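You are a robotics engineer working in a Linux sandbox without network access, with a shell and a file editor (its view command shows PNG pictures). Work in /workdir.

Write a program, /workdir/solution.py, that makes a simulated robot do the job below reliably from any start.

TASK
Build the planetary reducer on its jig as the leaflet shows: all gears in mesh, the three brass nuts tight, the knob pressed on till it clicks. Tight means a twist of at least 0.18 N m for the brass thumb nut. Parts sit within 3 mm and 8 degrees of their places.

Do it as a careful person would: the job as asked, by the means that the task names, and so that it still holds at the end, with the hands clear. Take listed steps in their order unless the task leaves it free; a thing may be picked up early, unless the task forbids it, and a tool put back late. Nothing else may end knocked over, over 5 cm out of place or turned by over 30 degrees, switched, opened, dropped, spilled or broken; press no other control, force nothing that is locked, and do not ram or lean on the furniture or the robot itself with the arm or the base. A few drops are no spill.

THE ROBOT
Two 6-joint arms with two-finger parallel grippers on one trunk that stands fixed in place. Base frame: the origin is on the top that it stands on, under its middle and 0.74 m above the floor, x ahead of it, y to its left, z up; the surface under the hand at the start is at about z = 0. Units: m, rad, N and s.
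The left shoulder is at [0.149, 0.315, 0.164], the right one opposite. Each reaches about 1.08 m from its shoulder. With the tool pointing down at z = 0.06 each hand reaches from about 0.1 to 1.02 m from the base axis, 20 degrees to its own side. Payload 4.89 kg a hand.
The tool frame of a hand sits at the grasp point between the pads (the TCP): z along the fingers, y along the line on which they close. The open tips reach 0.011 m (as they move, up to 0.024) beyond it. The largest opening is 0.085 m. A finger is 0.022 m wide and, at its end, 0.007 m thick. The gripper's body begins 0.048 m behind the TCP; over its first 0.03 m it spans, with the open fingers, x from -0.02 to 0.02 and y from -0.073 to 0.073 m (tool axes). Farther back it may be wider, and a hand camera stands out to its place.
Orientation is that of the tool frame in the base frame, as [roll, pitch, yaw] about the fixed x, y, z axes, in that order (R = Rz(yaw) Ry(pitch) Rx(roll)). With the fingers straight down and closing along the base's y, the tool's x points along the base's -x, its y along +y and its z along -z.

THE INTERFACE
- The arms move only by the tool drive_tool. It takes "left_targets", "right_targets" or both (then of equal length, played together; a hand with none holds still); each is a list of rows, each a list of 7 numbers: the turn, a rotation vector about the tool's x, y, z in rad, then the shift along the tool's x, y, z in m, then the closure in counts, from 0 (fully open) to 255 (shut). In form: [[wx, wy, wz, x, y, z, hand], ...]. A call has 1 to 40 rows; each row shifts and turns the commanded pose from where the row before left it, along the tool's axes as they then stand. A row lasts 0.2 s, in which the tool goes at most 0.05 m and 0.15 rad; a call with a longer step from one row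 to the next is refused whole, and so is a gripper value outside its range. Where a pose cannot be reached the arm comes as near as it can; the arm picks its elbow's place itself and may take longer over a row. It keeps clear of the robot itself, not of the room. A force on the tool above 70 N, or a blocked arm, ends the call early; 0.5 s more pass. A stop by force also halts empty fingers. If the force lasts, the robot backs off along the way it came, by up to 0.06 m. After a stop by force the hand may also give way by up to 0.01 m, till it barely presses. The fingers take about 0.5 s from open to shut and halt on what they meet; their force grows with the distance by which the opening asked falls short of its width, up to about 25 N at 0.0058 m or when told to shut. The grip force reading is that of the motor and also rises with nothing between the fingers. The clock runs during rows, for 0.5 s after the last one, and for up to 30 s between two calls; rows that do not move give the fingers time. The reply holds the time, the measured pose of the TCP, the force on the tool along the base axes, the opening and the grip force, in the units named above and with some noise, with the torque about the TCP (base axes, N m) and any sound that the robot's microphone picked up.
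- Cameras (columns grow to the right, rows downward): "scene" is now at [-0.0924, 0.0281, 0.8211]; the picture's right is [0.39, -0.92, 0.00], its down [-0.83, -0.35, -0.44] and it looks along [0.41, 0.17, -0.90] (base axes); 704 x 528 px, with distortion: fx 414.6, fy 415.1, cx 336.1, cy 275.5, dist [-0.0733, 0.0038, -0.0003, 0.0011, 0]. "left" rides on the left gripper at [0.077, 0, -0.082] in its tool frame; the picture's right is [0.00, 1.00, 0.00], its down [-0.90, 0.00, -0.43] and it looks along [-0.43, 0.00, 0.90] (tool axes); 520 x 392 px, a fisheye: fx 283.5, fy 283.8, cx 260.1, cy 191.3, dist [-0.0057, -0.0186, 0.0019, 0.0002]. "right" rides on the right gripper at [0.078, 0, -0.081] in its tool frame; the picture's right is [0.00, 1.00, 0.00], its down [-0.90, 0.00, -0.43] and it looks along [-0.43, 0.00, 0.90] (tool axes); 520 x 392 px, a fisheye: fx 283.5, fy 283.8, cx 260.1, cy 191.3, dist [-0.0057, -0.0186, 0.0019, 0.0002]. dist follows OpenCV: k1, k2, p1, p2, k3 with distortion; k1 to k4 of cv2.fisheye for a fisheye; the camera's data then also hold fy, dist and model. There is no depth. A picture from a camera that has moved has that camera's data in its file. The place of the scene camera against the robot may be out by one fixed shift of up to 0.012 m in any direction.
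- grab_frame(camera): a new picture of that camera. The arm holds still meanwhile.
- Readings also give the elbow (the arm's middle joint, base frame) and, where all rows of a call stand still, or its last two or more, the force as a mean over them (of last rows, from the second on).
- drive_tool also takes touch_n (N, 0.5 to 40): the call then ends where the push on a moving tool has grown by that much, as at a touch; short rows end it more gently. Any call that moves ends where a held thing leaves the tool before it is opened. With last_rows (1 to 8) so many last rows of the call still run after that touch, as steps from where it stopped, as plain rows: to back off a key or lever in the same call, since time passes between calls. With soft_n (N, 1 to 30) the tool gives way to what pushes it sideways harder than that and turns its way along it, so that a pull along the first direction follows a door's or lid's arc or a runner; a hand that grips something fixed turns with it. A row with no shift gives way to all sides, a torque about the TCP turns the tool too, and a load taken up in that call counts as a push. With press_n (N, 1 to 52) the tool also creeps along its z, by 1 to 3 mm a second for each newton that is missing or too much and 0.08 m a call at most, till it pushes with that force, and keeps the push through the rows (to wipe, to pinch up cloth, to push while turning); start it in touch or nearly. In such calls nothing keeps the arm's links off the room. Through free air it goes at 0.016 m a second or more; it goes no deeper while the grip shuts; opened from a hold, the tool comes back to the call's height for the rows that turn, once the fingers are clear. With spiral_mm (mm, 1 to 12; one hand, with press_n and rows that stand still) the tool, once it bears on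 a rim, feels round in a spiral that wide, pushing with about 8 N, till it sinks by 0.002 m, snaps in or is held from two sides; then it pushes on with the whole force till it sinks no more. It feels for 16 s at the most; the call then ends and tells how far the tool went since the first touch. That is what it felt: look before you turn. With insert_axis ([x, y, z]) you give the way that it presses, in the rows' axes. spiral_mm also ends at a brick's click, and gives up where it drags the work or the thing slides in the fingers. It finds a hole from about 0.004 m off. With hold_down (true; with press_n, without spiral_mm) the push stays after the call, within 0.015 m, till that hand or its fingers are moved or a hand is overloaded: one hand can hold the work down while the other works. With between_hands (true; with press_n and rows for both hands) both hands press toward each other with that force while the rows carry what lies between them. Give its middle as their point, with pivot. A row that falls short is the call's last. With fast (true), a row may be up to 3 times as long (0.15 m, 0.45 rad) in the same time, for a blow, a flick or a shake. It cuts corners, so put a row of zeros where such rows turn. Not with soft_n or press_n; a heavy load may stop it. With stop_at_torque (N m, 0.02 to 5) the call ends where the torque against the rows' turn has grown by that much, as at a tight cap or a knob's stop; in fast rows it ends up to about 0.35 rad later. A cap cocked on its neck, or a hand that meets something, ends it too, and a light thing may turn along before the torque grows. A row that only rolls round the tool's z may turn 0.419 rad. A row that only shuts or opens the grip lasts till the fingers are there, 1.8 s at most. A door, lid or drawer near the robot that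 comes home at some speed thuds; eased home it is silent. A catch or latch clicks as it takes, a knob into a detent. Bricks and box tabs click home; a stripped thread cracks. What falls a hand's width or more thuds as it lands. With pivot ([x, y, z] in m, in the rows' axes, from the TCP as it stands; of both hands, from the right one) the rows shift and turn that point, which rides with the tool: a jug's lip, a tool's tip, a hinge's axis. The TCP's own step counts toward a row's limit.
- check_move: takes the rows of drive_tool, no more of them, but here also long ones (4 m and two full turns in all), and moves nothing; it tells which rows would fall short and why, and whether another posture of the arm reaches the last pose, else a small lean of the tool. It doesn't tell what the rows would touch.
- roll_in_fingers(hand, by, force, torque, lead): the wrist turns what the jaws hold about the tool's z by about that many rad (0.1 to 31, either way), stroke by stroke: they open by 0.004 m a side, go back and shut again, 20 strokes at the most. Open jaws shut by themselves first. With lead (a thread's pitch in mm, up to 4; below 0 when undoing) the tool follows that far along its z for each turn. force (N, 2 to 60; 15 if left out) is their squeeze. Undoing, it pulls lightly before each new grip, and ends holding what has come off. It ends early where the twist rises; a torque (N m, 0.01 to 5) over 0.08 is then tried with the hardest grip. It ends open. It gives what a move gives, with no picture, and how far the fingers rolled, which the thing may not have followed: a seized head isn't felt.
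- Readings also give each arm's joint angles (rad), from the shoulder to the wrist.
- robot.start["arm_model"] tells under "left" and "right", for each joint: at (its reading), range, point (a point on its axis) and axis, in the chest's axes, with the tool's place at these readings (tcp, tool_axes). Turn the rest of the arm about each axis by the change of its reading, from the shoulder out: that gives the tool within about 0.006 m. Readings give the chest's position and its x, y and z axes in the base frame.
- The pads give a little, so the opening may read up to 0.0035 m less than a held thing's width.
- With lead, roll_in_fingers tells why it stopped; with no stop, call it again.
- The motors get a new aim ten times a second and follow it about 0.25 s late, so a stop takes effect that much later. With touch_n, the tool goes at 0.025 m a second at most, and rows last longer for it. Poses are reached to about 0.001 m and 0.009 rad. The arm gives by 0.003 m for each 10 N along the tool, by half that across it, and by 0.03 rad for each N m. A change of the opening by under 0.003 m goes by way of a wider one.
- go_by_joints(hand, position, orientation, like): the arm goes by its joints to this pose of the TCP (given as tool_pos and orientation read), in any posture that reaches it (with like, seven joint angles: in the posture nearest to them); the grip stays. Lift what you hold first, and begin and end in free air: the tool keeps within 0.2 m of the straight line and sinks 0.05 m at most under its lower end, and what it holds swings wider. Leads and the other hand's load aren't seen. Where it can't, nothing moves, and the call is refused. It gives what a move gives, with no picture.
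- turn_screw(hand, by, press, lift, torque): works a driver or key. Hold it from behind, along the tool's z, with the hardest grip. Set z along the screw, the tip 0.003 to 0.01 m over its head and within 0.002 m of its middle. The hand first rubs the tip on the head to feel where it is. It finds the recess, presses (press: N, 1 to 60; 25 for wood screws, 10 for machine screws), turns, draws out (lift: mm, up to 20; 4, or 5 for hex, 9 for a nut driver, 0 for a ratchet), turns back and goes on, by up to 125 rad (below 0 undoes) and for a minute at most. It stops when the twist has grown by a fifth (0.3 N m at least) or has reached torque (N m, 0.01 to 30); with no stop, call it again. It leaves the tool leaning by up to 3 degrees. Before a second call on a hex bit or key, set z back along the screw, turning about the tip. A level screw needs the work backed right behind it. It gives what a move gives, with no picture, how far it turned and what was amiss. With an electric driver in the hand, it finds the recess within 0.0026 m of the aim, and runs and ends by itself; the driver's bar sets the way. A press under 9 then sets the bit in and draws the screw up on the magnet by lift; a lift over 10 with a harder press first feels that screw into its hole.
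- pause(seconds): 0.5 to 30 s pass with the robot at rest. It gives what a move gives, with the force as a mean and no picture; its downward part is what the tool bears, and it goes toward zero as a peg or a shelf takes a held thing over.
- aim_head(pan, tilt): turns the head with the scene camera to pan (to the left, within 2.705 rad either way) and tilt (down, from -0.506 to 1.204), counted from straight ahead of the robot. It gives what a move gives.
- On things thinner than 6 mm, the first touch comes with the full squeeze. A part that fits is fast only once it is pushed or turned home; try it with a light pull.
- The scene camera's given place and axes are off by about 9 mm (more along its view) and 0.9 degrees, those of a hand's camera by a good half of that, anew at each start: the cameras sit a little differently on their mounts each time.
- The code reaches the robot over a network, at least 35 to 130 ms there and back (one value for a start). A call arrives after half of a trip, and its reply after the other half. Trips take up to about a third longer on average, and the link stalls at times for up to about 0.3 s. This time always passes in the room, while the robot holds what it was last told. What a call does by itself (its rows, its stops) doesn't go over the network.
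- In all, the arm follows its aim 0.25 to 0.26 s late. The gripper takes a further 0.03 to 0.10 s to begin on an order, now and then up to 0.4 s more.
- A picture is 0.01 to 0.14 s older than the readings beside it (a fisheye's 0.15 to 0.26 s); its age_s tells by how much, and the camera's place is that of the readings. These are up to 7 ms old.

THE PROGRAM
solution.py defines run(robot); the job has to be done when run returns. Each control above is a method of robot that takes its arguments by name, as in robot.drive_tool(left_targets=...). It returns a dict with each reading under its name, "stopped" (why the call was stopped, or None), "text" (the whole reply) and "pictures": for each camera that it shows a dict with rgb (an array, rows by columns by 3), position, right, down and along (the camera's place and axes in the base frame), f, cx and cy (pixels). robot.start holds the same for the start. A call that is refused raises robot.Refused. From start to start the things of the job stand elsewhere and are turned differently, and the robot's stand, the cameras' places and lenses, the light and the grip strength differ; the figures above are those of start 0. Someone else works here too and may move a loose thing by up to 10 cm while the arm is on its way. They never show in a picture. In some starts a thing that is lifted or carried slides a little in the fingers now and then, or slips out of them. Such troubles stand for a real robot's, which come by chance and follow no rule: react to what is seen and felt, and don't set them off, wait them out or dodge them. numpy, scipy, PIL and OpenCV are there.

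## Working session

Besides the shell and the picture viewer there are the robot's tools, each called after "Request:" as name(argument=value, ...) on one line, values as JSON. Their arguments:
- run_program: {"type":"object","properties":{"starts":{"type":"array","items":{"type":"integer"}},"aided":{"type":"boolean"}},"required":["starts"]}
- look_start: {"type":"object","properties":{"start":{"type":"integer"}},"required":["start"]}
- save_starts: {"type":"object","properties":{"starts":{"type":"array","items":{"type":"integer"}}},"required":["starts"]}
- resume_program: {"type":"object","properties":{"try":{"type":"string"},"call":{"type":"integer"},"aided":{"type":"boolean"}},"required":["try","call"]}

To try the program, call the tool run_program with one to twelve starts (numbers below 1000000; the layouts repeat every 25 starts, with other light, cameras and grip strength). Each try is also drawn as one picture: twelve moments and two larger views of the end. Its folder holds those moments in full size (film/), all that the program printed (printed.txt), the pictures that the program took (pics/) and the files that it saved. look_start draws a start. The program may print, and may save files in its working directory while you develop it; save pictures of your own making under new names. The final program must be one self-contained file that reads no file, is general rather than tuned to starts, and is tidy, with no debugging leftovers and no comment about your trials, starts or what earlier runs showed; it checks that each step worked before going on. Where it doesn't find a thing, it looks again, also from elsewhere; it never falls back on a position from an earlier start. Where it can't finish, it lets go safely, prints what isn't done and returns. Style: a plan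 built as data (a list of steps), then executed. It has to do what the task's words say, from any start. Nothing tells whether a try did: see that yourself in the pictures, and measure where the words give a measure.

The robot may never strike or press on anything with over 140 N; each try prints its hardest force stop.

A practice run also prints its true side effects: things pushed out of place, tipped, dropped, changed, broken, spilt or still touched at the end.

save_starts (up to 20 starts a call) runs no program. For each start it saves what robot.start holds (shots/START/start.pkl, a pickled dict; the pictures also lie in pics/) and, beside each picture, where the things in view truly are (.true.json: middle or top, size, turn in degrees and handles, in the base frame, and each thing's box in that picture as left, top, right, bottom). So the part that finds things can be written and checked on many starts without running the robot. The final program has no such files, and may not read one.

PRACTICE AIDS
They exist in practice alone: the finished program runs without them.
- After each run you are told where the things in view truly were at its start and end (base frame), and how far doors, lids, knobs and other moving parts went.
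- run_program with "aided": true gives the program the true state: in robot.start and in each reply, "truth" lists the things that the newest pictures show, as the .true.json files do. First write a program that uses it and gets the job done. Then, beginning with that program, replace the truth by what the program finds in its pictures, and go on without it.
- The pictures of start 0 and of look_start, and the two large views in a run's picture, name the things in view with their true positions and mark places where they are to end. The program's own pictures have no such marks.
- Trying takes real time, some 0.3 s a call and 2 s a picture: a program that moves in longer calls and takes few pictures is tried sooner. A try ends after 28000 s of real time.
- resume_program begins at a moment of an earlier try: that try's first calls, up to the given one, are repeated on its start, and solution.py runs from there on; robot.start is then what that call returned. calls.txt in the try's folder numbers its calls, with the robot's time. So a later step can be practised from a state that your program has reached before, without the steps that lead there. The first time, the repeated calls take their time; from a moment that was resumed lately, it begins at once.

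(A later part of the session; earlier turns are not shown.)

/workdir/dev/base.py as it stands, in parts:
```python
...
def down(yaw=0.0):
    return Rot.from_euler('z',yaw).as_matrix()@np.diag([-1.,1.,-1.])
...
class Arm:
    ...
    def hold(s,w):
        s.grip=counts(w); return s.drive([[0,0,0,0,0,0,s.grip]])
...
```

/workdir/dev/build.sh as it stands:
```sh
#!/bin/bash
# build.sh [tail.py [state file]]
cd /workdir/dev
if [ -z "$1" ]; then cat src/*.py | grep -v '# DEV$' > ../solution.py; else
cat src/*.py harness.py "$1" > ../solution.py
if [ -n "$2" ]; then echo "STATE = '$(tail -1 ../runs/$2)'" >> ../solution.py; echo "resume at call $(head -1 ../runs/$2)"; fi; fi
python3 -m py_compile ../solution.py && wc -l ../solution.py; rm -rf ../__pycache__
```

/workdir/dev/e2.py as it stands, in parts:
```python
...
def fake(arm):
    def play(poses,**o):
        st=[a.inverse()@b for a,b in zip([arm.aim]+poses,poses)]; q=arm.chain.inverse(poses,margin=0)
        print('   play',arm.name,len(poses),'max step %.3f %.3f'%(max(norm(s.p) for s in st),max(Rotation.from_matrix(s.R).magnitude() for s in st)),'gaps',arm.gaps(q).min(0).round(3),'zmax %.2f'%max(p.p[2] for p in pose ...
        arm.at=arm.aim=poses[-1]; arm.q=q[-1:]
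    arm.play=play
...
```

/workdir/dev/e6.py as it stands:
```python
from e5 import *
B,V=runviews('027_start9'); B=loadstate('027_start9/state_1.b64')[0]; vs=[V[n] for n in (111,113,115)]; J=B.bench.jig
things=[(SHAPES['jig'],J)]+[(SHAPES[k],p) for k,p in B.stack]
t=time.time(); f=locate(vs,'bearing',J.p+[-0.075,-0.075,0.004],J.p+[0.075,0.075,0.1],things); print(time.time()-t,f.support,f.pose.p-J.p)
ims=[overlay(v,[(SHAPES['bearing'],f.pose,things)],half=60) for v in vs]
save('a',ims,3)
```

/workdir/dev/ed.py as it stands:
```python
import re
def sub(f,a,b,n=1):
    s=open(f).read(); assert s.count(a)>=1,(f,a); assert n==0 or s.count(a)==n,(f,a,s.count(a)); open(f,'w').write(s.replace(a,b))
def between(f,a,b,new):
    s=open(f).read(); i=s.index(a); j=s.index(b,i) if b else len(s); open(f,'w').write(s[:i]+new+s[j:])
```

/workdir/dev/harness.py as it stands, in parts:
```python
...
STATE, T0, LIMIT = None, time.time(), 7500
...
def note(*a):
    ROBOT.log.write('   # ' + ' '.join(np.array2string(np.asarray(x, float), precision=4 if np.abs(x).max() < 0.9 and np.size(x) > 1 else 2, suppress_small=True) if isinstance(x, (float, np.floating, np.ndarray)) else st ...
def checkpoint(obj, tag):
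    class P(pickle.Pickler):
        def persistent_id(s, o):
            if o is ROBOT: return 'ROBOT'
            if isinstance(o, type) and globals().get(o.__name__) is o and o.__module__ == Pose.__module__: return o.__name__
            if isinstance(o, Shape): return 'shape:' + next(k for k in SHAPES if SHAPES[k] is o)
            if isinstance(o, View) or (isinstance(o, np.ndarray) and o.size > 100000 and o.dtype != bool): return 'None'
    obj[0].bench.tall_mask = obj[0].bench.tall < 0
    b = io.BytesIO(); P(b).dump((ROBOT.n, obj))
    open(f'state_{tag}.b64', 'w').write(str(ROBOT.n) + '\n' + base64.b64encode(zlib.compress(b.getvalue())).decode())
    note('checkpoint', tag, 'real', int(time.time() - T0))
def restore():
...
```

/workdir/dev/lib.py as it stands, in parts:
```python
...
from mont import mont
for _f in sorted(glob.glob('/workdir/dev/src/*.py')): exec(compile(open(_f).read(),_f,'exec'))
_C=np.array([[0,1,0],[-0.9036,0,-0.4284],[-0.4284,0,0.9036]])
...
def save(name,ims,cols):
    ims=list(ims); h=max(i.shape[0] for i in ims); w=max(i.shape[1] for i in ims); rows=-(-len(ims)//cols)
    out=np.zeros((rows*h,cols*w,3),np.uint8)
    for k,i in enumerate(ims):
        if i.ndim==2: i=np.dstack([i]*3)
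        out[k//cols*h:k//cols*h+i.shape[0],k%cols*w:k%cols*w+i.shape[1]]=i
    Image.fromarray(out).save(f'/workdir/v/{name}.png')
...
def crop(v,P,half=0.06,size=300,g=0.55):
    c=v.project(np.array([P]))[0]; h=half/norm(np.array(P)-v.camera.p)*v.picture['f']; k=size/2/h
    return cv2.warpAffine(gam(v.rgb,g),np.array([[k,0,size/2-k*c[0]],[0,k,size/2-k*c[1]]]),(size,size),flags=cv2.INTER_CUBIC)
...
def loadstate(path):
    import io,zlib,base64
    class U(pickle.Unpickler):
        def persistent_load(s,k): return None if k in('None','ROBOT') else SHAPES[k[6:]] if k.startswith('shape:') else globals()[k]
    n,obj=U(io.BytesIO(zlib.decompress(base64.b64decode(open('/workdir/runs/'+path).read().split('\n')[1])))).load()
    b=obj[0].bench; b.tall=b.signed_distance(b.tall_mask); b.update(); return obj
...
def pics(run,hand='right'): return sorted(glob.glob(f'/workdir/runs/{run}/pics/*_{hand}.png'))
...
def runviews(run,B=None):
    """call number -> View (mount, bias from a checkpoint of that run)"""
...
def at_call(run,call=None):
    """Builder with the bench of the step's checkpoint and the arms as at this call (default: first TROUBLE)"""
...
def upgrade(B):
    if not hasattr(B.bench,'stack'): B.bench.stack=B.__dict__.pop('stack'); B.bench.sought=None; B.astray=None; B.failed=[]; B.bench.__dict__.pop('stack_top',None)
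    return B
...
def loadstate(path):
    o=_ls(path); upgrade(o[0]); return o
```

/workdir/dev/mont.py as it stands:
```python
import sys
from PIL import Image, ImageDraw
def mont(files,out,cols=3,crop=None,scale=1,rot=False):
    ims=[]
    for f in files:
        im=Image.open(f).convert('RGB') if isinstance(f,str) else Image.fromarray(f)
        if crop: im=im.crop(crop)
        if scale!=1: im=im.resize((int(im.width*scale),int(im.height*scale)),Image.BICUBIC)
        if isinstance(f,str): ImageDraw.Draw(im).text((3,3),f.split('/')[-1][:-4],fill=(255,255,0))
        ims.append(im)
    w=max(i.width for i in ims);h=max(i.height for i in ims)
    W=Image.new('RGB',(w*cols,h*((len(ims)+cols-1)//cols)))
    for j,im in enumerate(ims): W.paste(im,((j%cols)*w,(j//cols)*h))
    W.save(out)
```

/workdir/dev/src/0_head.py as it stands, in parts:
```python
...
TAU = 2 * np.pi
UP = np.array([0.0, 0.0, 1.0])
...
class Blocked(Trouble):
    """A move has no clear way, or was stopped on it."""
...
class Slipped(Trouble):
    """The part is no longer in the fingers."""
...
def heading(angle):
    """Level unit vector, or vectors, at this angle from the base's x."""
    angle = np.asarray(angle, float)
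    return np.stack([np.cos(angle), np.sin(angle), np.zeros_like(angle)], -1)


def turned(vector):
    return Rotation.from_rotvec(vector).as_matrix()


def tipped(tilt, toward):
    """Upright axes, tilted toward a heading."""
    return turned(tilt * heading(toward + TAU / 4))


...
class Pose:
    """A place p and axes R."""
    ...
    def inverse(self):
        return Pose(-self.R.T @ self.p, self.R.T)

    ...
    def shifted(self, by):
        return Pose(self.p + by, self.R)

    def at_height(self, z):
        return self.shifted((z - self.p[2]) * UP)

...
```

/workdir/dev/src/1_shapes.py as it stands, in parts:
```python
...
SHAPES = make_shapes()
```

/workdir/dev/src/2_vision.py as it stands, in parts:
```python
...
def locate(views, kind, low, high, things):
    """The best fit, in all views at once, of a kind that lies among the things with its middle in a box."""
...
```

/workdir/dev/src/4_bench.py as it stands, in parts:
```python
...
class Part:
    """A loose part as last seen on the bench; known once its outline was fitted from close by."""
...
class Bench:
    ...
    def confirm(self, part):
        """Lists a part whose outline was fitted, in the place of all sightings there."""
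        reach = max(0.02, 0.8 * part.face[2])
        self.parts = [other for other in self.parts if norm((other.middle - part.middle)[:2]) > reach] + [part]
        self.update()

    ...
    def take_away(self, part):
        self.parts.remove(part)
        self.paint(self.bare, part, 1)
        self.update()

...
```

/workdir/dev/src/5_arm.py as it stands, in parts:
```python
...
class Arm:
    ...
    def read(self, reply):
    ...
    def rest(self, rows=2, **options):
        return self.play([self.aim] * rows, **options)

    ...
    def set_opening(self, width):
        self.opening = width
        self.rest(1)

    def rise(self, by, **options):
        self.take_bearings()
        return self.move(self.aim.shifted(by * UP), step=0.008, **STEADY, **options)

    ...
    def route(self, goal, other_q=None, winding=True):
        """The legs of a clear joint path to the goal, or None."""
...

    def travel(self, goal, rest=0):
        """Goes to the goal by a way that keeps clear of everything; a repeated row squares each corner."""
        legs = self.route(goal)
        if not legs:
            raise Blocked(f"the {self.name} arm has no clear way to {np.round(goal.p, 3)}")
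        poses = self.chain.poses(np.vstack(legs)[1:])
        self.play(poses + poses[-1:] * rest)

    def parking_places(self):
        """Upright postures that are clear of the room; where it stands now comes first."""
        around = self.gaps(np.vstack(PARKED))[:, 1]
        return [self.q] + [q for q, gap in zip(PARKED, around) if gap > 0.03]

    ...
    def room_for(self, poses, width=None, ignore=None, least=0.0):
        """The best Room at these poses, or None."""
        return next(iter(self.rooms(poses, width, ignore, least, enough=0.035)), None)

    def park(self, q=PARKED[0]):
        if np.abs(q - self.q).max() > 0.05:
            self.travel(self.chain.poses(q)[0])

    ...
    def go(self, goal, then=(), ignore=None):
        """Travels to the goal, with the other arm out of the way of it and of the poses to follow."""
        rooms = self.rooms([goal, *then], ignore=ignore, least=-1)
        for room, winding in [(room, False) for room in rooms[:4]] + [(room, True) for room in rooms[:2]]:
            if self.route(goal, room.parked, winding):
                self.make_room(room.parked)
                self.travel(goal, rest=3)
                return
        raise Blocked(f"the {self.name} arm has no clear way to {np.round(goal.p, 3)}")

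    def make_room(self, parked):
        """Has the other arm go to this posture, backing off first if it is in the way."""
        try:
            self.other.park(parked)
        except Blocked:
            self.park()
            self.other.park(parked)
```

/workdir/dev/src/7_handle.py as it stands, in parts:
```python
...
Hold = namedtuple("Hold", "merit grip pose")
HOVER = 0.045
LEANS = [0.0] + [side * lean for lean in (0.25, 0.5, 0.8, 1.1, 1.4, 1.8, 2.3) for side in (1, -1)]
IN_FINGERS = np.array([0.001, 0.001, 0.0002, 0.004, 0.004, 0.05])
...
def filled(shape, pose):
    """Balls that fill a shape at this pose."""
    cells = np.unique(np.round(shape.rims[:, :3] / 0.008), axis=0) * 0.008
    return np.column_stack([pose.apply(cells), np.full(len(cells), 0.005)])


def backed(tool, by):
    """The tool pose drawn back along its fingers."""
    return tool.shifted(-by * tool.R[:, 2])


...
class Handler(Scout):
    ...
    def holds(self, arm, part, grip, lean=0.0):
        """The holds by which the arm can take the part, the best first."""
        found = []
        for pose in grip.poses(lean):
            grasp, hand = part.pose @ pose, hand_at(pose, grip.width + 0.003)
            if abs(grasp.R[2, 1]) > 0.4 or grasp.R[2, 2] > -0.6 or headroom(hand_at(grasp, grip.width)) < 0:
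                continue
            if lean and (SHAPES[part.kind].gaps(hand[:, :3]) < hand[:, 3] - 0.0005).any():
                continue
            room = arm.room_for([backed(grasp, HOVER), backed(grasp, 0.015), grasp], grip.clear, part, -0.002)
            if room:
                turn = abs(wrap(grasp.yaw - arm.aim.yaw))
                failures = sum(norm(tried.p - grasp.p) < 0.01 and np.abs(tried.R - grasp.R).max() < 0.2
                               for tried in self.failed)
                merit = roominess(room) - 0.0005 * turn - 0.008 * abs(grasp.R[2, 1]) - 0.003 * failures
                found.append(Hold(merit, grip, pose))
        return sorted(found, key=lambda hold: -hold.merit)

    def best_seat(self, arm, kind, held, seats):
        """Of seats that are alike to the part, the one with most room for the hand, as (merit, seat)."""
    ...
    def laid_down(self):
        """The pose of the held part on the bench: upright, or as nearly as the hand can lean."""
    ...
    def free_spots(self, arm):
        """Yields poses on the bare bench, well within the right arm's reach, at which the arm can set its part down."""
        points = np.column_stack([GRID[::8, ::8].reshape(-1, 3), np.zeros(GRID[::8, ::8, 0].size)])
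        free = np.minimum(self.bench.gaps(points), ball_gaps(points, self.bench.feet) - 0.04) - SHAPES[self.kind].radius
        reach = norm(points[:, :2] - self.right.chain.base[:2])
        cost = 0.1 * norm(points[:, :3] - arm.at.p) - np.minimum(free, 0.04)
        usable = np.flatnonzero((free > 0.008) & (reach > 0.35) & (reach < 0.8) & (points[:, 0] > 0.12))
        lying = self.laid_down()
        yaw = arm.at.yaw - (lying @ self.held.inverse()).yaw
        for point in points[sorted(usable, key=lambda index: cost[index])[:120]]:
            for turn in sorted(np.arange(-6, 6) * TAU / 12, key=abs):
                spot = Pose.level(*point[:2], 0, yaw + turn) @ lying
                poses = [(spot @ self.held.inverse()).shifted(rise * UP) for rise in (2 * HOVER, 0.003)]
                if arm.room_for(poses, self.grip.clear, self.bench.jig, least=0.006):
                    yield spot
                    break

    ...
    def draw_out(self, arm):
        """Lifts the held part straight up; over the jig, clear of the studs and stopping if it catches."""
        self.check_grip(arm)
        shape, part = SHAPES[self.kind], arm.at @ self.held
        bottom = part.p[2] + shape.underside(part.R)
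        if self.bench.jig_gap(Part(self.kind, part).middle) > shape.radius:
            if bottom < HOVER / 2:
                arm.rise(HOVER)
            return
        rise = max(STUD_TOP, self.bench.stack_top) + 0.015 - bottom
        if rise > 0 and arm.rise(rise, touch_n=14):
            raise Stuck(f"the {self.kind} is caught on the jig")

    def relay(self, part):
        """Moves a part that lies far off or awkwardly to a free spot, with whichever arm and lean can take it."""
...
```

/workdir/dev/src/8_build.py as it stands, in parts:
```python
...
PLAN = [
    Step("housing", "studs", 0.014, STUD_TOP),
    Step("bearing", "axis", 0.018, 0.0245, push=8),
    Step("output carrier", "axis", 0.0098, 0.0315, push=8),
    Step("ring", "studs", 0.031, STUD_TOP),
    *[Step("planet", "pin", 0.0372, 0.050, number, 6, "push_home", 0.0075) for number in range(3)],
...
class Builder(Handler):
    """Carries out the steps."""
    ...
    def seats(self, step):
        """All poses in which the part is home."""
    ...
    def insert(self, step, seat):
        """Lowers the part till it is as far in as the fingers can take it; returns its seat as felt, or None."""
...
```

```bash
cd /workdir; cat > /tmp/p5.py <<'E'
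import sys; sys.path.insert(0,'/workdir/dev')
from ed import *
S='/workdir/dev/src/'
f=S+'5_arm.py'
between(f,'    def travel(','    def parking_places','''    def follow(self, legs, rest=0):
        """Drives along a route; the row that two legs share squares the corner between them."""
        if not legs:
            raise Blocked(f"the {self.name} arm has no clear way")
        poses = self.chain.poses(np.vstack(legs)[1:])
        self.play(poses + poses[-1:] * rest)

''')
sub(f,"self.travel(self.chain.poses(q)[0])","self.follow(self.route(self.chain.poses(q)[0]))")
between(f,'            if self.route(goal, room.parked','        raise Blocked(f"the {self.name} arm has no clear way to','''            legs = self.route(goal, room.parked, winding)
            if not legs:
                continue
            try:
                self.other.park(room.parked)
            except Blocked:
                self.park()
                self.other.park(room.parked)
                legs = self.route(goal)
            self.follow(legs, rest=3)
            return
''')
between(f,'\n    def make_room',None,'')
f=S+'7_handle.py'
sub(f,"HOVER = 0.045\n","HOVER, LIFT = 0.045, 0.03\n")
sub(f,"[backed(grasp, HOVER), backed(grasp, 0.015), grasp]","[backed(grasp, HOVER), grasp, grasp.shifted(LIFT * UP)]")
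sub(f,'''            if bottom < HOVER / 2:
                arm.rise(HOVER)
''','''            if bottom < LIFT / 2:
                arm.rise(LIFT)
''')
sub(f,"for rise in (2 * HOVER, 0.003)]\n","for rise in (2 * HOVER, 0.003)]\n                poses.append(backed(poses[1], HOVER))\n")
sub('/workdir/dev/harness.py',"'real', int(time.time() - T0))","'real', int(time.time() - T0), 'cpu', int(time.process_time()))")
sub('/workdir/dev/e6.py',"B.stack","B.bench.stack")
E
python3 /tmp/p5.py; cat > dev/t_sab.py <<'E'

LIMIT = 3000
_present, _rng, _done = Builder.present, None, set()
def present(self, step):
    global _rng
    k = [i for i, s in enumerate(PLAN) if s is step][0]
    if _rng is None: _rng = np.random.default_rng(int(self.bench.jig.p[0] * 1e6) + int(time.time()))
    if k not in _done and _rng.random() < 0.55:
        _done.add(k); arm = self.right; small = SHAPES[step.kind].radius < 0.02
        for _ in range(20):
            r = _rng.uniform(0.0, 0.10); a = _rng.uniform(0, TAU); lean = _rng.uniform(-1, 1) * (0.9 if small else 0.35)
            _, seat = self.best_seat(arm, step.kind, self.held, self.seats(step))
            over = seat.at_height(0.108 + 0.04 * abs(lean)); over.p[:2] = self.bench.jig.p[:2] + r * heading(a)[:2]
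            goal = over @ self.held.inverse(); goal = Pose(goal.p, goal.R @ turned([0, lean, 0]))
            if arm.room_for([goal], least=0.012):
                arm.go(goal); note('SABOTAGE', k, step.kind, r * 1000, np.degrees(lean), (arm.at @ self.held).p)
                arm.set_opening(self.grip.clear + 0.01); arm.rest(2); arm.width = 0.0
                raise Slipped('test drop')
    _done.add(k)
    return _present(self, step)
Builder.present = present
PLAN[:] = PLAN[:9]
E
dev/py e2.py; dev/py e6.py | tail -4; cat > dev/e7.py <<'E'
from e2 import *
B,step=at_call('027_start10',10**6); fake(B.left); fake(B.right)
part=Part('output carrier',Pose(np.array([0.18584,0.51295,0.00416]),tipped(np.radians(43.1),np.arctan2(0.0439,-0.682))),1.0,True); B.bench.confirm(part)
def pick(arm,part,hold):
    g=part.pose@hold.pose; arm.width=hold.grip.clear; arm.go(backed(g,HOVER),[g],part); arm.play([g.shifted(LIFT*UP)])
    B.kind,B.grip,B.held,B.holder=part.kind,hold.grip,hold.pose.inverse(),arm; arm.cargo=filled(SHAPES[part.kind],B.held); B.bench.take_away(part)
    print('laid',B.laid_down().tilt)
B.pick=pick; B.measure=lambda a:1
for a in (B.left,B.right): a.settle=lambda *x,**k:False; a.set_opening=lambda w:1
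t=time.time(); B.relay(part); print(time.time()-t)
E
dev/py e7.py
```

```text
2 [0.152 0.248 0.   ] tilt 0.0 0.0s
   play right 12 max step 0.020 0.000 gaps [0.016 0.04  0.04 ] zmax 0.12
   0.1s
6 [0.184 0.024 0.   ] tilt 0.0 0.0s
    winding
   play left 72 max step 0.037 0.130 gaps [0.005 0.005 0.04 ] zmax 0.30
   16.1s
11 [0.232 0.04  0.   ] tilt 0.0 0.0s
    winding
   play left 66 max step 0.034 0.131 gaps [0.014 0.015 0.04 ] zmax 0.42
   5.3s
12 [0.12 0.2  0.  ] tilt 0.0 0.0s
   play right 29 max step 0.038 0.052 gaps [0.066 0.061 0.09 ] zmax 0.67
   play left 27 max step 0.037 0.098 gaps [0.028 0.031 0.04 ] zmax 0.16
   0.2s
8 [[0.99 1.29 0.05 1.34 1.57 1.93]] [-2.97 -1.66  0.03 -1.15 -2.97 -3.05] [2.97 1.95 2.86 4.76 2.97 3.05]
   play right 40 max step 0.039 0.014 gaps [0.067 0.046 0.09 ] zmax 0.67
   play left 19 max step 0.035 0.000 gaps [0.073 0.062 0.09 ] zmax 0.65
   0.2s
    candidate 0.353 [0.287 0.163 0.037] 85.441
    candidate 0.327 [0.293 0.163 0.042] 91.751
    candidate 0.649 [0.288 0.188 0.032] 87.182
4.822463274002075 0.64898336 [-0.00439664  0.0083618   0.03176315]
    relay left -0.008463778393211566 80.21409131831524 0.0584
   play left 25 max step 0.037 0.052 gaps [0.046 0.011 0.032] zmax 0.65
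   play left 1 max step 0.033 0.000 gaps [ 0.042 -0.001  0.031] zmax 0.06
laid 0.2500000000000002
   play left 29 max step 0.037 0.084 gaps [0.022 0.015 0.039] zmax 0.15
   play left 6 max step 0.008 0.000 gaps [0.056 0.052 0.064] zmax 0.10
1.1532411575317383
```

```bash
cd /workdir; dev/build.sh t_sab.py; python3 -m pyflakes solution.py 2>/dev/null | head
(sleep 420; top -b -n 2 -d 5 | tail -22 | head -14 > /tmp/top.txt) > /dev/null 2>&1 &
```

```text
2258 ../solution.py
```

Request:
run_program(starts=[2,6,9,10,11,12])

```text
start 2: the program ran to its end; ended at 255 s after 91 calls; force stops 0; side effects: none; picture: runs/028_start2/film.png
truly, at the start (base frame, m): bearing housing middle [0.434, 0.154, 0.009], turned -99.0 degrees; ball bearing middle [0.31, -0.096, 0.007], turned -154.0 degrees; output carrier middle [0.156, 0.307, 0.019], turned 70.0 degrees; middle carrier middle [0.174, 0.057, 0.015], turned -33.0 degrees; sun gear middle [0.262, -0.029, 0.017], turned -62.0 degrees; reducer cover middle [0.508, -0.255, 0.004], turned 109.0 degrees; ring gear middle [0.472, 0.458, 0.01], turned -36.0 degrees; planet gear middle [0.154, 0.156, 0.006], turned 135.0 degrees; planet gear middle [0.326, -0.256, 0.006], turned -141.0 degrees; planet gear middle [0.119, -0.16, 0.006], turned -11.0 degrees; ring gear middle [0.202, 0.443, 0.01], turned 40.0 degrees; planet gear middle [0.437, 0.039, 0.006], turned -138.0 degrees; planet gear middle [0.203, -0.148, 0.006], turned -63.0 degrees; planet gear middle [0.155, -0.035, 0.006], turned 36.0 degrees; input knob middle [0.071, -0.06, 0.009], turned 91.0 degrees; brass thumb nut middle [0.39, -0.086, 0.008], turned 22.0 degrees
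truly, at the end (base frame, m): bearing housing middle [0.304, 0.084, 0.023], turned 115.0 degrees; ball bearing middle [0.31, -0.096, 0.007], turned -154.0 degrees; output carrier middle [0.156, 0.307, 0.019], turned 70.0 degrees; middle carrier middle [0.174, 0.057, 0.015], turned -33.0 degrees; sun gear middle [0.262, -0.029, 0.017], turned -62.0 degrees; reducer cover middle [0.508, -0.255, 0.004], turned 109.0 degrees; ring gear middle [0.472, 0.458, 0.01], turned -36.0 degrees; planet gear middle [0.154, 0.156, 0.006], turned 135.0 degrees; planet gear middle [0.326, -0.256, 0.006], turned -141.0 degrees; planet gear middle [0.119, -0.16, 0.006], turned -11.0 degrees; ring gear middle [0.202, 0.443, 0.01], turned 40.0 degrees; planet gear middle [0.437, 0.039, 0.006], turned -138.0 degrees; planet gear middle [0.203, -0.148, 0.006], turned -63.0 degrees; planet gear middle [0.155, -0.035, 0.006], turned 36.0 degrees; input knob middle [0.071, -0.06, 0.009], turned 91.0 degrees; brass thumb nut middle [0.39, -0.086, 0.008], turned 22.0 degrees
housing: test drop
Stopped: no housing was found.  Not done: housing, bearing, output carrier, ring, planet, planet, planet, middle carrier, ring.

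start 6: the program ran to its end; ended at 279 s after 101 calls; force stops 0; side effects: none; picture: runs/028_start6/film.png
truly, at the start (base frame, m): bearing housing middle [0.391, 0.449, 0.009], turned -88.0 degrees; ball bearing middle [0.306, 0.181, 0.007], turned -169.0 degrees; output carrier middle [0.342, 0.673, 0.019], turned 16.0 degrees; middle carrier middle [0.396, 0.213, 0.015], turned -54.0 degrees; sun gear middle [0.283, -0.021, 0.017], turned -93.0 degrees; reducer cover middle [0.453, -0.01, 0.004], turned -98.0 degrees; ring gear middle [0.468, 0.596, 0.01], turned -69.0 degrees; planet gear middle [0.285, 0.052, 0.006], turned 138.0 degrees; planet gear middle [0.27, -0.088, 0.006], turned 125.0 degrees; planet gear middle [0.181, 0.23, 0.006], turned -129.0 degrees; ring gear middle [0.072, 0.581, 0.01], turned 29.0 degrees; planet gear middle [0.188, 0.38, 0.006], turned 156.0 degrees; planet gear middle [0.131, 0.278, 0.006], turned -172.0 degrees; planet gear middle [0.235, 0.186, 0.006], turned -11.0 degrees; input knob middle [0.344, 0.096, 0.009], turned -8.0 degrees; brass thumb nut middle [0.197, 0.289, 0.008], turned 159.0 degrees
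truly, at the end (base frame, m): bearing housing middle [0.336, 0.147, 0.016], turned -103.0 degrees; ball bearing middle [0.306, 0.181, 0.007], turned -169.0 degrees; output carrier middle [0.342, 0.673, 0.019], turned 16.0 degrees; middle carrier middle [0.396, 0.213, 0.015], turned -54.0 degrees; sun gear middle [0.283, -0.021, 0.017], turned -93.0 degrees; reducer cover middle [0.453, -0.01, 0.004], turned -98.0 degrees; ring gear middle [0.468, 0.596, 0.01], turned -69.0 degrees; planet gear middle [0.285, 0.052, 0.006], turned 138.0 degrees; planet gear middle [0.27, -0.088, 0.006], turned 125.0 degrees; planet gear middle [0.181, 0.23, 0.006], turned -129.0 degrees; ring gear middle [0.072, 0.581, 0.01], turned 29.0 degrees; planet gear middle [0.188, 0.38, 0.006], turned 156.0 degrees; planet gear middle [0.131, 0.278, 0.006], turned -172.0 degrees; planet gear middle [0.235, 0.186, 0.006], turned -11.0 degrees; input knob middle [0.348, 0.081, 0.009], turned -13.0 degrees; brass thumb nut middle [0.197, 0.289, 0.008], turned 159.0 degrees
housing: test drop
housing: the right arm has no clear way to [0.296 0.131 0.086]
housing: the left arm has no clear way to [0.296 0.131 0.086]
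housing: the right arm has no clear way to [0.296 0.145 0.089]
housing: the left arm has no clear way to [0.35  0.173 0.089]
housing: the right arm has no clear way to [0.35  0.174 0.089]
housing: the left arm has no clear way to [0.296 0.145 0.089]
housing: the right arm has no clear way to [0.301 0.158 0.091]
housing: the left arm has no clear way to [0.301 0.158 0.091]
housing: the right arm has no clear way to [0.295 0.132 0.086]
housing: the right arm has no clear way to [0.37  0.156 0.084]
housing: the left arm has no clear way to [0.295 0.132 0.086]
Stopped: the housing could not be put in.  Not done: housing, bearing, output carrier, ring, planet, planet, planet, middle carrier, ring.

start 9: the program ran to its end; ended at 1615 s after 618 calls; force stops 0; side effects: none; picture: runs/028_start9/film.png
truly, at the start (base frame, m): bearing housing middle [0.432, 0.376, 0.009], turned -88.0 degrees; ball bearing middle [0.253, 0.014, 0.007], turned -46.0 degrees; output carrier middle [0.243, 0.365, 0.018], turned 75.0 degrees; middle carrier middle [0.334, 0.037, 0.015], turned -156.0 degrees; sun gear middle [0.263, 0.069, 0.017], turned -15.0 degrees; reducer cover middle [0.551, -0.135, 0.004], turned 135.0 degrees; ring gear middle [0.49, 0.571, 0.01], turned -29.0 degrees; planet gear middle [0.198, 0.188, 0.006], turned 17.0 degrees; planet gear middle [0.187, -0.011, 0.006], turned 77.0 degrees; planet gear middle [0.079, 0.022, 0.006], turned 90.0 degrees; ring gear middle [0.225, 0.505, 0.01], turned 49.0 degrees; planet gear middle [0.254, -0.206, 0.006], turned 1.0 degrees; planet gear middle [0.337, -0.085, 0.006], turned -138.0 degrees; planet gear middle [0.405, 0.027, 0.006], turned 14.0 degrees; input knob middle [0.224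, 0.273, 0.009], turned 175.0 degrees; brass thumb nut middle [0.414, 0.156, 0.008], turned -9.0 degrees
truly, at the end (base frame, m): bearing housing middle [0.301, 0.18, 0.023], turned -90.0 degrees; output carrier middle [0.294, 0.18, 0.029], turned 119.0 degrees; middle carrier middle [0.317, 0.032, 0.018], turned -136.0 degrees; sun gear middle [0.263, 0.069, 0.017], turned -15.0 degrees; reducer cover middle [0.551, -0.135, 0.004], turned 135.0 degrees; ring gear middle [0.29, 0.187, 0.041], turned 30.0 degrees; planet gear middle [0.318, 0.18, 0.043], turned -117.0 degrees; planet gear middle [0.276, 0.179, 0.043], turned 10.0 degrees; planet gear middle [0.079, 0.022, 0.006], turned 90.0 degrees; ring gear middle [0.334, 0.051, 0.022], turned 153.0 degrees; planet gear middle [0.254, -0.206, 0.006], turned 1.0 degrees; planet gear middle [0.337, -0.085, 0.006], turned -138.0 degrees; planet gear middle [0.283, 0.201, 0.043], turned 2.0 degrees; input knob middle [0.211, 0.328, 0.009], turned -150.0 degrees; brass thumb nut middle [0.414, 0.156, 0.008], turned -9.0 degrees; brass thumb nut middle [0.123, 0.182, 0.008], turned -109.0 degrees
bearing: test drop
bearing: neither hand can take the bearing
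bearing: the part slipped out of the fingers
output carrier: test drop
output carrier: the part slipped out of the fingers
ring: the part slipped out of the fingers
ring: test drop
planet: the fingers missed the planet
planet: the fingers missed the planet
planet: the fingers missed the planet
planet: test drop
planet: the fingers missed the planet
planet: the fingers missed the planet
planet: neither hand can take the planet
planet: neither hand can take the planet
planet: neither hand can take the planet
planet: neither hand can take the planet
planet: neither hand can take the planet
planet: neither hand can take the planet
planet: neither hand can take the planet
planet: neither hand can take the planet
planet: neither hand can take the planet
Stopped: the planet could not be put in.  Not done: planet, middle carrier, ring.

start 10: the program ran to its end; ended at 1140 s after 414 calls; force stops 0; side effects: none; picture: runs/028_start10/film.png
truly, at the start (base frame, m): bearing housing middle [0.423, 0.466, 0.009], turned -119.0 degrees; ball bearing middle [0.312, 0.153, 0.007], turned -169.0 degrees; output carrier middle [0.172, 0.513, 0.018], turned -102.0 degrees; middle carrier middle [0.307, 0.013, 0.015], turned 150.0 degrees; sun gear middle [0.182, 0.162, 0.017], turned 169.0 degrees; reducer cover middle [0.232, -0.12, 0.004], turned 1.0 degrees; ring gear middle [0.473, 0.608, 0.01], turned 180.0 degrees; planet gear middle [0.438, 0.01, 0.006], turned 7.0 degrees; planet gear middle [0.2, 0.291, 0.006], turned 80.0 degrees; planet gear middle [0.414, 0.15, 0.006], turned -70.0 degrees; ring gear middle [0.168, 0.681, 0.01], turned 165.0 degrees; planet gear middle [0.173, 0.241, 0.006], turned 56.0 degrees; planet gear middle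 [0.396, 0.2, 0.006], turned -153.0 degrees; planet gear middle [0.248, 0.181, 0.006], turned 2.0 degrees; input knob middle [0.391, 0.349, 0.009], turned -44.0 degrees; brass thumb nut middle [0.441, 0.283, 0.008], turned 167.0 degrees
truly, at the end (base frame, m): bearing housing middle [0.301, 0.28, 0.023], turned -90.0 degrees; output carrier middle [0.293, 0.28, 0.029], turned -120.0 degrees; middle carrier middle [0.307, 0.013, 0.015], turned 150.0 degrees; sun gear middle [0.182, 0.162, 0.017], turned 169.0 degrees; reducer cover middle [0.232, -0.12, 0.004], turned 1.0 degrees; ring gear middle [0.425, 0.687, 0.01], turned 177.0 degrees; planet gear middle [0.438, 0.01, 0.006], turned 7.0 degrees; planet gear middle [0.309, 0.297, 0.043], turned -36.0 degrees; planet gear middle [0.414, 0.15, 0.006], turned -70.0 degrees; ring gear middle [0.301, 0.279, 0.041], turned -90.0 degrees; planet gear middle [0.173, 0.241, 0.006], turned 56.0 degrees; planet gear middle [0.396, 0.2, 0.006], turned -153.0 degrees; planet gear middle [0.248, 0.181, 0.006], turned 2.0 degrees; input knob middle [0.391, 0.349, 0.009], turned -44.0 degrees; brass thumb nut middle [0.441, 0.283, 0.008], turned 167.0 degrees; brass thumb nut middle [0.391, 0.03, 0.008], turned -5.0 degrees
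bearing: test drop
ring: the ring has been moved
planet: test drop
planet: the fingers missed the planet
planet: the fingers missed the planet
planet: neither hand can take the planet
planet: the fingers have no room round the planet
planet: neither hand can take the planet
planet: the fingers missed the planet
planet: neither hand can take the planet
planet: neither hand can take the planet
planet: the fingers have no room round the planet
planet: neither hand can take the planet
planet: neither hand can take the planet
Stopped: the planet could not be put in.  Not done: planet, planet, planet, middle carrier, ring.

start 11: the program ran to its end; ended at 348 s after 109 calls; force stops 0; side effects: none; picture: runs/028_start11/film.png
truly, at the start (base frame, m): bearing housing middle [0.397, 0.448, 0.009], turned -90.0 degrees; ball bearing middle [0.406, 0.289, 0.007], turned -113.0 degrees; output carrier middle [0.221, 0.365, 0.019], turned -12.0 degrees; middle carrier middle [0.154, 0.159, 0.015], turned 148.0 degrees; sun gear middle [0.557, 0.004, 0.017], turned -122.0 degrees; reducer cover middle [0.375, -0.016, 0.004], turned 122.0 degrees; ring gear middle [0.539, 0.59, 0.01], turned 15.0 degrees; planet gear middle [0.247, 0.152, 0.006], turned -78.0 degrees; planet gear middle [0.436, 0.199, 0.006], turned 130.0 degrees; planet gear middle [0.122, -0.004, 0.006], turned -69.0 degrees; ring gear middle [0.127, 0.568, 0.01], turned 43.0 degrees; planet gear middle [0.462, 0.331, 0.006], turned 5.0 degrees; planet gear middle [0.381, -0.121, 0.006], turned -7.0 degrees; planet gear middle [0.321, 0.141, 0.006], turned -19.0 degrees; input knob middle [0.415, 0.356, 0.009], turned -8.0 degrees; brass thumb nut middle [0.134, 0.303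, 0.008], turned -65.0 degrees
truly, at the end (base frame, m): bearing housing middle [0.319, 0.3, 0.065], turned 172.0 degrees; ball bearing middle [0.406, 0.289, 0.007], turned -113.0 degrees; output carrier middle [0.221, 0.365, 0.019], turned -12.0 degrees; middle carrier middle [0.154, 0.159, 0.015], turned 148.0 degrees; sun gear middle [0.557, 0.004, 0.017], turned -122.0 degrees; reducer cover middle [0.375, -0.016, 0.004], turned 122.0 degrees; ring gear middle [0.539, 0.59, 0.01], turned 15.0 degrees; planet gear middle [0.247, 0.152, 0.006], turned -78.0 degrees; planet gear middle [0.436, 0.199, 0.006], turned 130.0 degrees; planet gear middle [0.122, -0.004, 0.006], turned -69.0 degrees; ring gear middle [0.127, 0.568, 0.01], turned 43.0 degrees; planet gear middle [0.462, 0.331, 0.006], turned 5.0 degrees; planet gear middle [0.381, -0.121, 0.006], turned -7.0 degrees; planet gear middle [0.321, 0.141, 0.006], turned -19.0 degrees; input knob middle [0.415, 0.356, 0.009], turned -8.0 degrees; brass thumb nut middle [0.134, 0.303, 0.008], turned -65.0 degrees
housing: test drop
Stopped: no housing was found.  Not done: housing, bearing, output carrier, ring, planet, planet, planet, middle carrier, ring.

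start 12: the program ran to its end; ended at 910 s after 197 calls; force stops 0; side effects: none; picture: runs/028_start12/film.png
truly, at the start (base frame, m): bearing housing middle [0.404, 0.395, 0.009], turned 176.0 degrees; ball bearing middle [0.169, 0.371, 0.007], turned -31.0 degrees; output carrier middle [0.481, 0.505, 0.019], turned -171.0 degrees; middle carrier middle [0.425, 0.139, 0.015], turned -136.0 degrees; sun gear middle [0.184, -0.157, 0.017], turned -82.0 degrees; reducer cover middle [0.404, -0.137, 0.004], turned -93.0 degrees; ring gear middle [0.341, 0.563, 0.01], turned 52.0 degrees; planet gear middle [0.243, -0.032, 0.006], turned -50.0 degrees; planet gear middle [0.338, 0.065, 0.006], turned 55.0 degrees; planet gear middle [0.204, 0.033, 0.006], turned 145.0 degrees; ring gear middle [0.164, 0.222, 0.01], turned -133.0 degrees; planet gear middle [0.255, 0.027, 0.006], turned 22.0 degrees; planet gear middle [0.315, -0.018, 0.006], turned 92.0 degrees; planet gear middle [0.242, -0.169, 0.006], turned -71.0 degrees; input knob middle [0.388, 0.227, 0.009], turned -8.0 degrees; brass thumb nut middle [0.21, 0.442, 0.008], turned 111.0 degrees
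truly, at the end (base frame, m): bearing housing middle [0.241, 0.184, 0.025], turned -48.0 degrees; ball bearing middle [0.169, 0.371, 0.007], turned -31.0 degrees; output carrier middle [0.481, 0.505, 0.019], turned -171.0 degrees; middle carrier middle [0.425, 0.139, 0.015], turned -136.0 degrees; sun gear middle [0.184, -0.157, 0.017], turned -82.0 degrees; reducer cover middle [0.404, -0.137, 0.004], turned -93.0 degrees; ring gear middle [0.341, 0.563, 0.01], turned 52.0 degrees; planet gear middle [0.243, -0.032, 0.006], turned -50.0 degrees; planet gear middle [0.338, 0.065, 0.006], turned 55.0 degrees; planet gear middle [0.204, 0.033, 0.006], turned 145.0 degrees; ring gear middle [0.157, 0.234, 0.01], turned -127.0 degrees; planet gear middle [0.255, 0.027, 0.006], turned 22.0 degrees; planet gear middle [0.315, -0.018, 0.006], turned 92.0 degrees; planet gear middle [0.242, -0.169, 0.006], turned -71.0 degrees; input knob middle [0.388, 0.227, 0.009], turned -8.0 degrees; brass thumb nut middle [0.21, 0.442, 0.008], turned 111.0 degrees
housing: test drop
housing: the right arm has no clear way to [0.209 0.15  0.093]
housing: the left arm has no clear way to [0.22  0.141 0.092]
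housing: the left arm has no clear way to [0.209 0.15  0.093]
housing: neither hand can take the housing
housing: the right arm has no clear way to [0.22  0.141 0.092]
housing: the left arm has no clear way to [0.202 0.161 0.094]
housing: the left arm has no clear way to [0.231 0.215 0.094]
housing: the right arm has no clear way to [0.202 0.161 0.094]
housing: the left arm has no clear way to [0.278 0.178 0.091]
housing: the right arm has no clear way to [0.23  0.215 0.094]
housing: the right arm has no clear way to [0.278 0.178 0.091]
Stopped: the housing could not be put in.  Not done: housing, bearing, output carrier, ring, planet, planet, planet, middle carrier, ring.
```

```bash
cd /workdir; head -8 /tmp/top.txt | cut -c1-100; for k in 9 10; do grep checkpoint runs/028_start$k/log.txt | awk '{printf "%s/%s ", $5,$7}'; echo; done; for k in 2 11 9 10 6; do echo "== $k"; grep -E 'SABO|located|astray|fallen|relay|TROUBLE' runs/028_start$k/log.txt | sed 's/  */ /g; s/\[\[.*//' | awk '!(/TROUBLE (test|the .* arm has no)/)' | cut -c4-150 | head -$([ $k = 9 ] && echo 34 || echo 10); done
```

```text
 7033 agent     20   0    5260   4200   3688 S   0.0   0.1   0:00.00 sh
 7034 agent     20   0    7696   3276   2896 S   0.0   0.1   0:00.00 timeout
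 7040 root      20   0       0      0      0 I   0.0   0.0   0:00.06 kworker/0+
 7041 agent     20   0   18880  15180   8708 S   0.0   0.4   0:01.03 python3.13
 7042 agent     20   0    5260   4184   3672 S   0.0   0.1   0:00.00 sh
 7043 agent     20   0    7696   3212   2832 S   0.0   0.1   0:00.00 timeout
 7044 agent     20   0  675324 254904  61044 S   0.0   6.2   1:11.98 python3.13
 7049 agent     20   0   18880  15260   8772 S   0.0   0.4   0:00.63 python3.13
145/35 205/43 529/95 802/192 1195/351 1261/354 1371/360 
135/31 253/48 427/75 584/101 710/124 
== 2
SABOTAGE 0 housing 29.13 -13.1 [0.3215 0.0771 0.1163]
fallen in [0.1602 0.2053 0.2401 0.2193 0.2637 0.2495 0.1876 0.1844 0.1552 0.1467
astray [0.3215 0.0771 0.1163] 0
located housing [0.2927, 0.0797, 0.0] 0.12 0.11 0.24 [0.2946 0.0816 0.0355] [ 0.04 -0.02 -1. ]
== 11
SABOTAGE 0 housing 23.85 4.17 [0.3133 0.2855 0.1122]
fallen in [0.1398 0.1376 0.1445 0.1273 0.1356 0.1334 0.1505 0.1403 0.138 0.1305
astray [0.3133 0.2855 0.1122] 0
located housing [0.2931, 0.2804, 0.0] 0.12 0.11 0.44 [0.3186 0.2922 0.0566] [ 0.14 0.99 -0.02]
located housing [0.341, 0.3518, 0.0] 0.04 0.05 0.27 [0.3338 0.3195 0.0479] [ 0.15 -0.98 0.15]
== 9
SABOTAGE 1 bearing 97.43 -37.82 [0.231 0.2642 0.1406]
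fallen in [0.3687 0.4259 0.3839 0.4326]
astray [0.231 0.2642 0.1406] 0
located bearing [0.2927, 0.1799, 0.0] 0.08 0.11 0.56 [0.294 0.182 0.003] [-0.1 -0.22 0.97]
TROUBLE neither hand can take the bearing
fallen in [0.3298 0.4396 0.4025 0.4277]
astray [0.231 0.2642 0.1406] 0
located bearing [0.2927, 0.1799, 0.0] 0.08 0.11 0.39 [0.2944 0.1804 0.0053] [-0.1 -0.04 0.99]
located bearing [0.231, 0.2642, 0.0] 0.07 0.06 0.31 [ 0.1982 0.1916 -0.002 ] [0.04 0.12 0.99]
located bearing [0.1435, 0.2665, 0.0] 0.02 0.05 0.66 [0.1461 0.2693 0.0158] [-0.06 -1. -0.03]
relay left 0. 45.84 0.03
TROUBLE the part slipped out of the fingers
astray [0.1537 0.2444 0.0298] 1
relay right 0. 28.65 0.01
SABOTAGE 2 output carrier 3.48 -0.72 [0.2891 0.1812 0.1073]
fallen in [0.2824 0.2633 0.2451 0.2632 0.2572 0.2439 0.2512 0.2613 0.259 ]
astray [0.2891 0.1812 0.1073] 0
located output carrier [0.2927, 0.1799, 0.0] 0.09 0.11 0.73 [0.2893 0.1838 0.0314] [ 0.5536 -0.6486 0.5223]
relay right 0.01 14.32 0.01
TROUBLE the part slipped out of the fingers
fallen in [0.3346 0.3402 0.3442 0.362 0.3355 0.3169 0.3799 0.3481 0.3695]
astray [0.2893 0.183 0.0742] 0
located output carrier [0.2927, 0.1799, 0.0] 0.09 0.11 0.68 [0.288 0.1789 0.0302] [0.7452 0.0496 0.665 ]
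relay right 0.01 0. 0.06
relay left 0.01 14.32 0.01
TROUBLE the part slipped out of the fingers
astray [0.2592 0.5008 0.0876] 1
relay right 0.01 14.32 0.01
SABOTAGE 3 ring 51.75 19.61 [0.3121 0.134 0.1248]
fallen in [0.3355 0.3521 0.3249 0.2716 0.2605 0.2572 0.2851 0.2568 0.2988 0.2786
astray [0.3121 0.134 0.1247] 0
located ring [0.2927, 0.1799, 0.0] 0.12 0.11 0.44 [0.293 0.1791 0.0097] [0.18 0.08 0.98]
located ring [0.3121, 0.134, 0.0] 0.07 0.06 0.22 [0.3239 0.0785 0.0541] [-0.93 -0.16 0.32]
relay left 0.01 0. 0.01
== 10
relay left 0.01 0. 0.01
SABOTAGE 1 bearing 58.74 -35.91 [0.3579 0.2732 0.1395]
fallen in [0.372 0.3757 0.3985 0.4291]
astray [0.358 0.2732 0.1395] 0
located bearing [0.2933, 0.2799, 0.0] 0.08 0.11 0.46 [0.2931 0.2856 0.0075] [ 0.1525 -0.4796 0.8641]
located bearing [0.358, 0.2732, 0.0] 0.07 0.06 0.36 [0.2878 0.2825 0.0061] [ 0.34 -0.24 0.91]
relay left -0.01 80.21 0.06
relay right 0.01 0. 0.06
relay left 0.01 0. 0.01
TROUBLE the ring has been moved
== 6
SABOTAGE 0 housing 86.84 2.16 [0.31 0.195 0.1097]
fallen in [0.1091 0.1218 0.1192 0.108 0.0882 0.0821 0.0609 0.0684 0.0722 0.0695
astray [0.311 0.1955 0.1093] 0
located housing [0.2936, 0.2803, 0.0] 0.12 0.11 0.3 [0.3307 0.1589 0.023 ] [ 0.05 0.27 -0.96]
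located housing [0.311, 0.1955, 0.0] 0.07 0.06 0.85 [0.328 0.1505 0.0084] [ 0.1 -0.16 0.98]
relay right 0.01 0. 0.01
relay left 0.01 0. 0.01
relay right 0.01 0. 0.01
relay left 0.01 0. 0.01
relay right 0.01 0. 0.01
```

```bash
cd /workdir; cat > dev/sal.py <<'E'
from lib import *
import lib
def events(run):
    L=open(f'/workdir/runs/{run}/log.txt').read().split('\n'); B,V=runviews(run); pics=[]; out=[]; step=0
    for l in L:
        if '# STEP' in l: step=int(l.split()[2])
        m=re.match(r'(\d+) pic',l)
        if m: pics.append(int(m.group(1)))
        m=re.match(r'\s+# located ([a-z ]+) \[(.*?)\] (\S+) (\S+) (\S+)(?: \[(.*?)\] \[(.*?)\])?',l)
        if m:
            e=lambda:0; e.run,e.step,e.kind,e.place,e.span,e.top,e.support=run,step,m[1],np.array(eval(m[2])),float(m[3]),float(m[4]),float(m[5]); e.calls=pics[-3:]; e.V=V
            e.p,e.axis=(np.array(m[i].split(),float) if m[i] else None for i in (6,7)); out.append(e)
    return out
def setup(e):
    B=loadstate(f'{e.run}/state_{e.step}.b64')[0]; return B,[e.V[n] for n in e.calls]
def pick(k,i,run='028'): return events(f'{run}_start{k}')[i]
if __name__=='__main__':
    ims=[]
    for k in (2,11,9,10,12,6):
        E=events(f'028_start{k}'); print(k,[(i,e.step,e.kind[:4],e.span,e.support) for i,e in enumerate(E)][:22])
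    for k,i in eval(sys.argv[1]):
        e=pick(k,i); B,vs=setup(e); ims+=[crop(v,e.place+[0,0,0.035],0.09,260) for v in vs]
    save('a',ims,6)
E
dev/py sal.py "[(2,0),(11,0),(9,0),(9,6),(12,0),(6,1)]"
```

```text
2 [(0, 0, 'hous', 0.12, 0.24)]
11 [(0, 0, 'hous', 0.12, 0.44), (1, 0, 'hous', 0.04, 0.27)]
9 [(0, 1, 'bear', 0.08, 0.56), (1, 1, 'bear', 0.08, 0.39), (2, 1, 'bear', 0.07, 0.31), (3, 1, 'bear', 0.02, 0.66), (4, 2, 'outp', 0.09, 0.73), (5, 2, 'outp', 0.09, 0.68), (6, 3, 'ring', 0.12, 0.44), (7, 3, 'ring', 0.07, 0.22), (8, 6, 'plan', 0.07, 0.7), (9, 6, 'plan', 0.07, 0.71), (10, 6, 'plan', 0.07, 0.82), (11, 6, 'plan', 0.07, 0.84), (12, 6, 'plan', 0.07, 0.82), (13, 6, 'plan', 0.07, 0.82), (14, 6, 'plan', 0.07, 0.82), (15, 6, 'plan', 0.07, 0.84), (16, 6, 'plan', 0.07, 0.82), (17, 6, 'plan', 0.07, 0.83), (18, 6, 'plan', 0.07, 0.78)]
10 [(0, 1, 'bear', 0.08, 0.46), (1, 1, 'bear', 0.07, 0.36), (2, 4, 'plan', 0.07, 0.74), (3, 4, 'plan', 0.07, 0.76), (4, 4, 'plan', 0.07, 0.77), (5, 4, 'plan', 0.07, 0.78), (6, 4, 'plan', 0.07, 0.71), (7, 4, 'plan', 0.07, 0.74), (8, 4, 'plan', 0.07, 0.65), (9, 4, 'plan', 0.07, 0.74), (10, 4, 'plan', 0.07, 0.72), (11, 4, 'plan', 0.07, 0.72), (12, 4, 'plan', 0.07, 0.72)]
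12 [(0, 0, 'hous', 0.12, 0.37), (1, 0, 'hous', 0.07, 0.81), (2, 0, 'hous', 0.12, 0.37), (3, 0, 'hous', 0.07, 0.84), (4, 0, 'hous', 0.12, 0.79), (5, 0, 'hous', 0.12, 0.43), (6, 0, 'hous', 0.07, 0.53), (7, 0, 'hous', 0.12, 0.38), (8, 0, 'hous', 0.07, 0.86), (9, 0, 'hous', 0.12, 0.79), (10, 0, 'hous', 0.12, 0.78), (11, 0, 'hous', 0.12, 0.77), (12, 0, 'hous', 0.12, 0.74), (13, 0, 'hous', 0.12, 0.82), (14, 0, 'hous', 0.12, 0.75)]
6 [(0, 0, 'hous', 0.12, 0.3), (1, 0, 'hous', 0.07, 0.85)]
```

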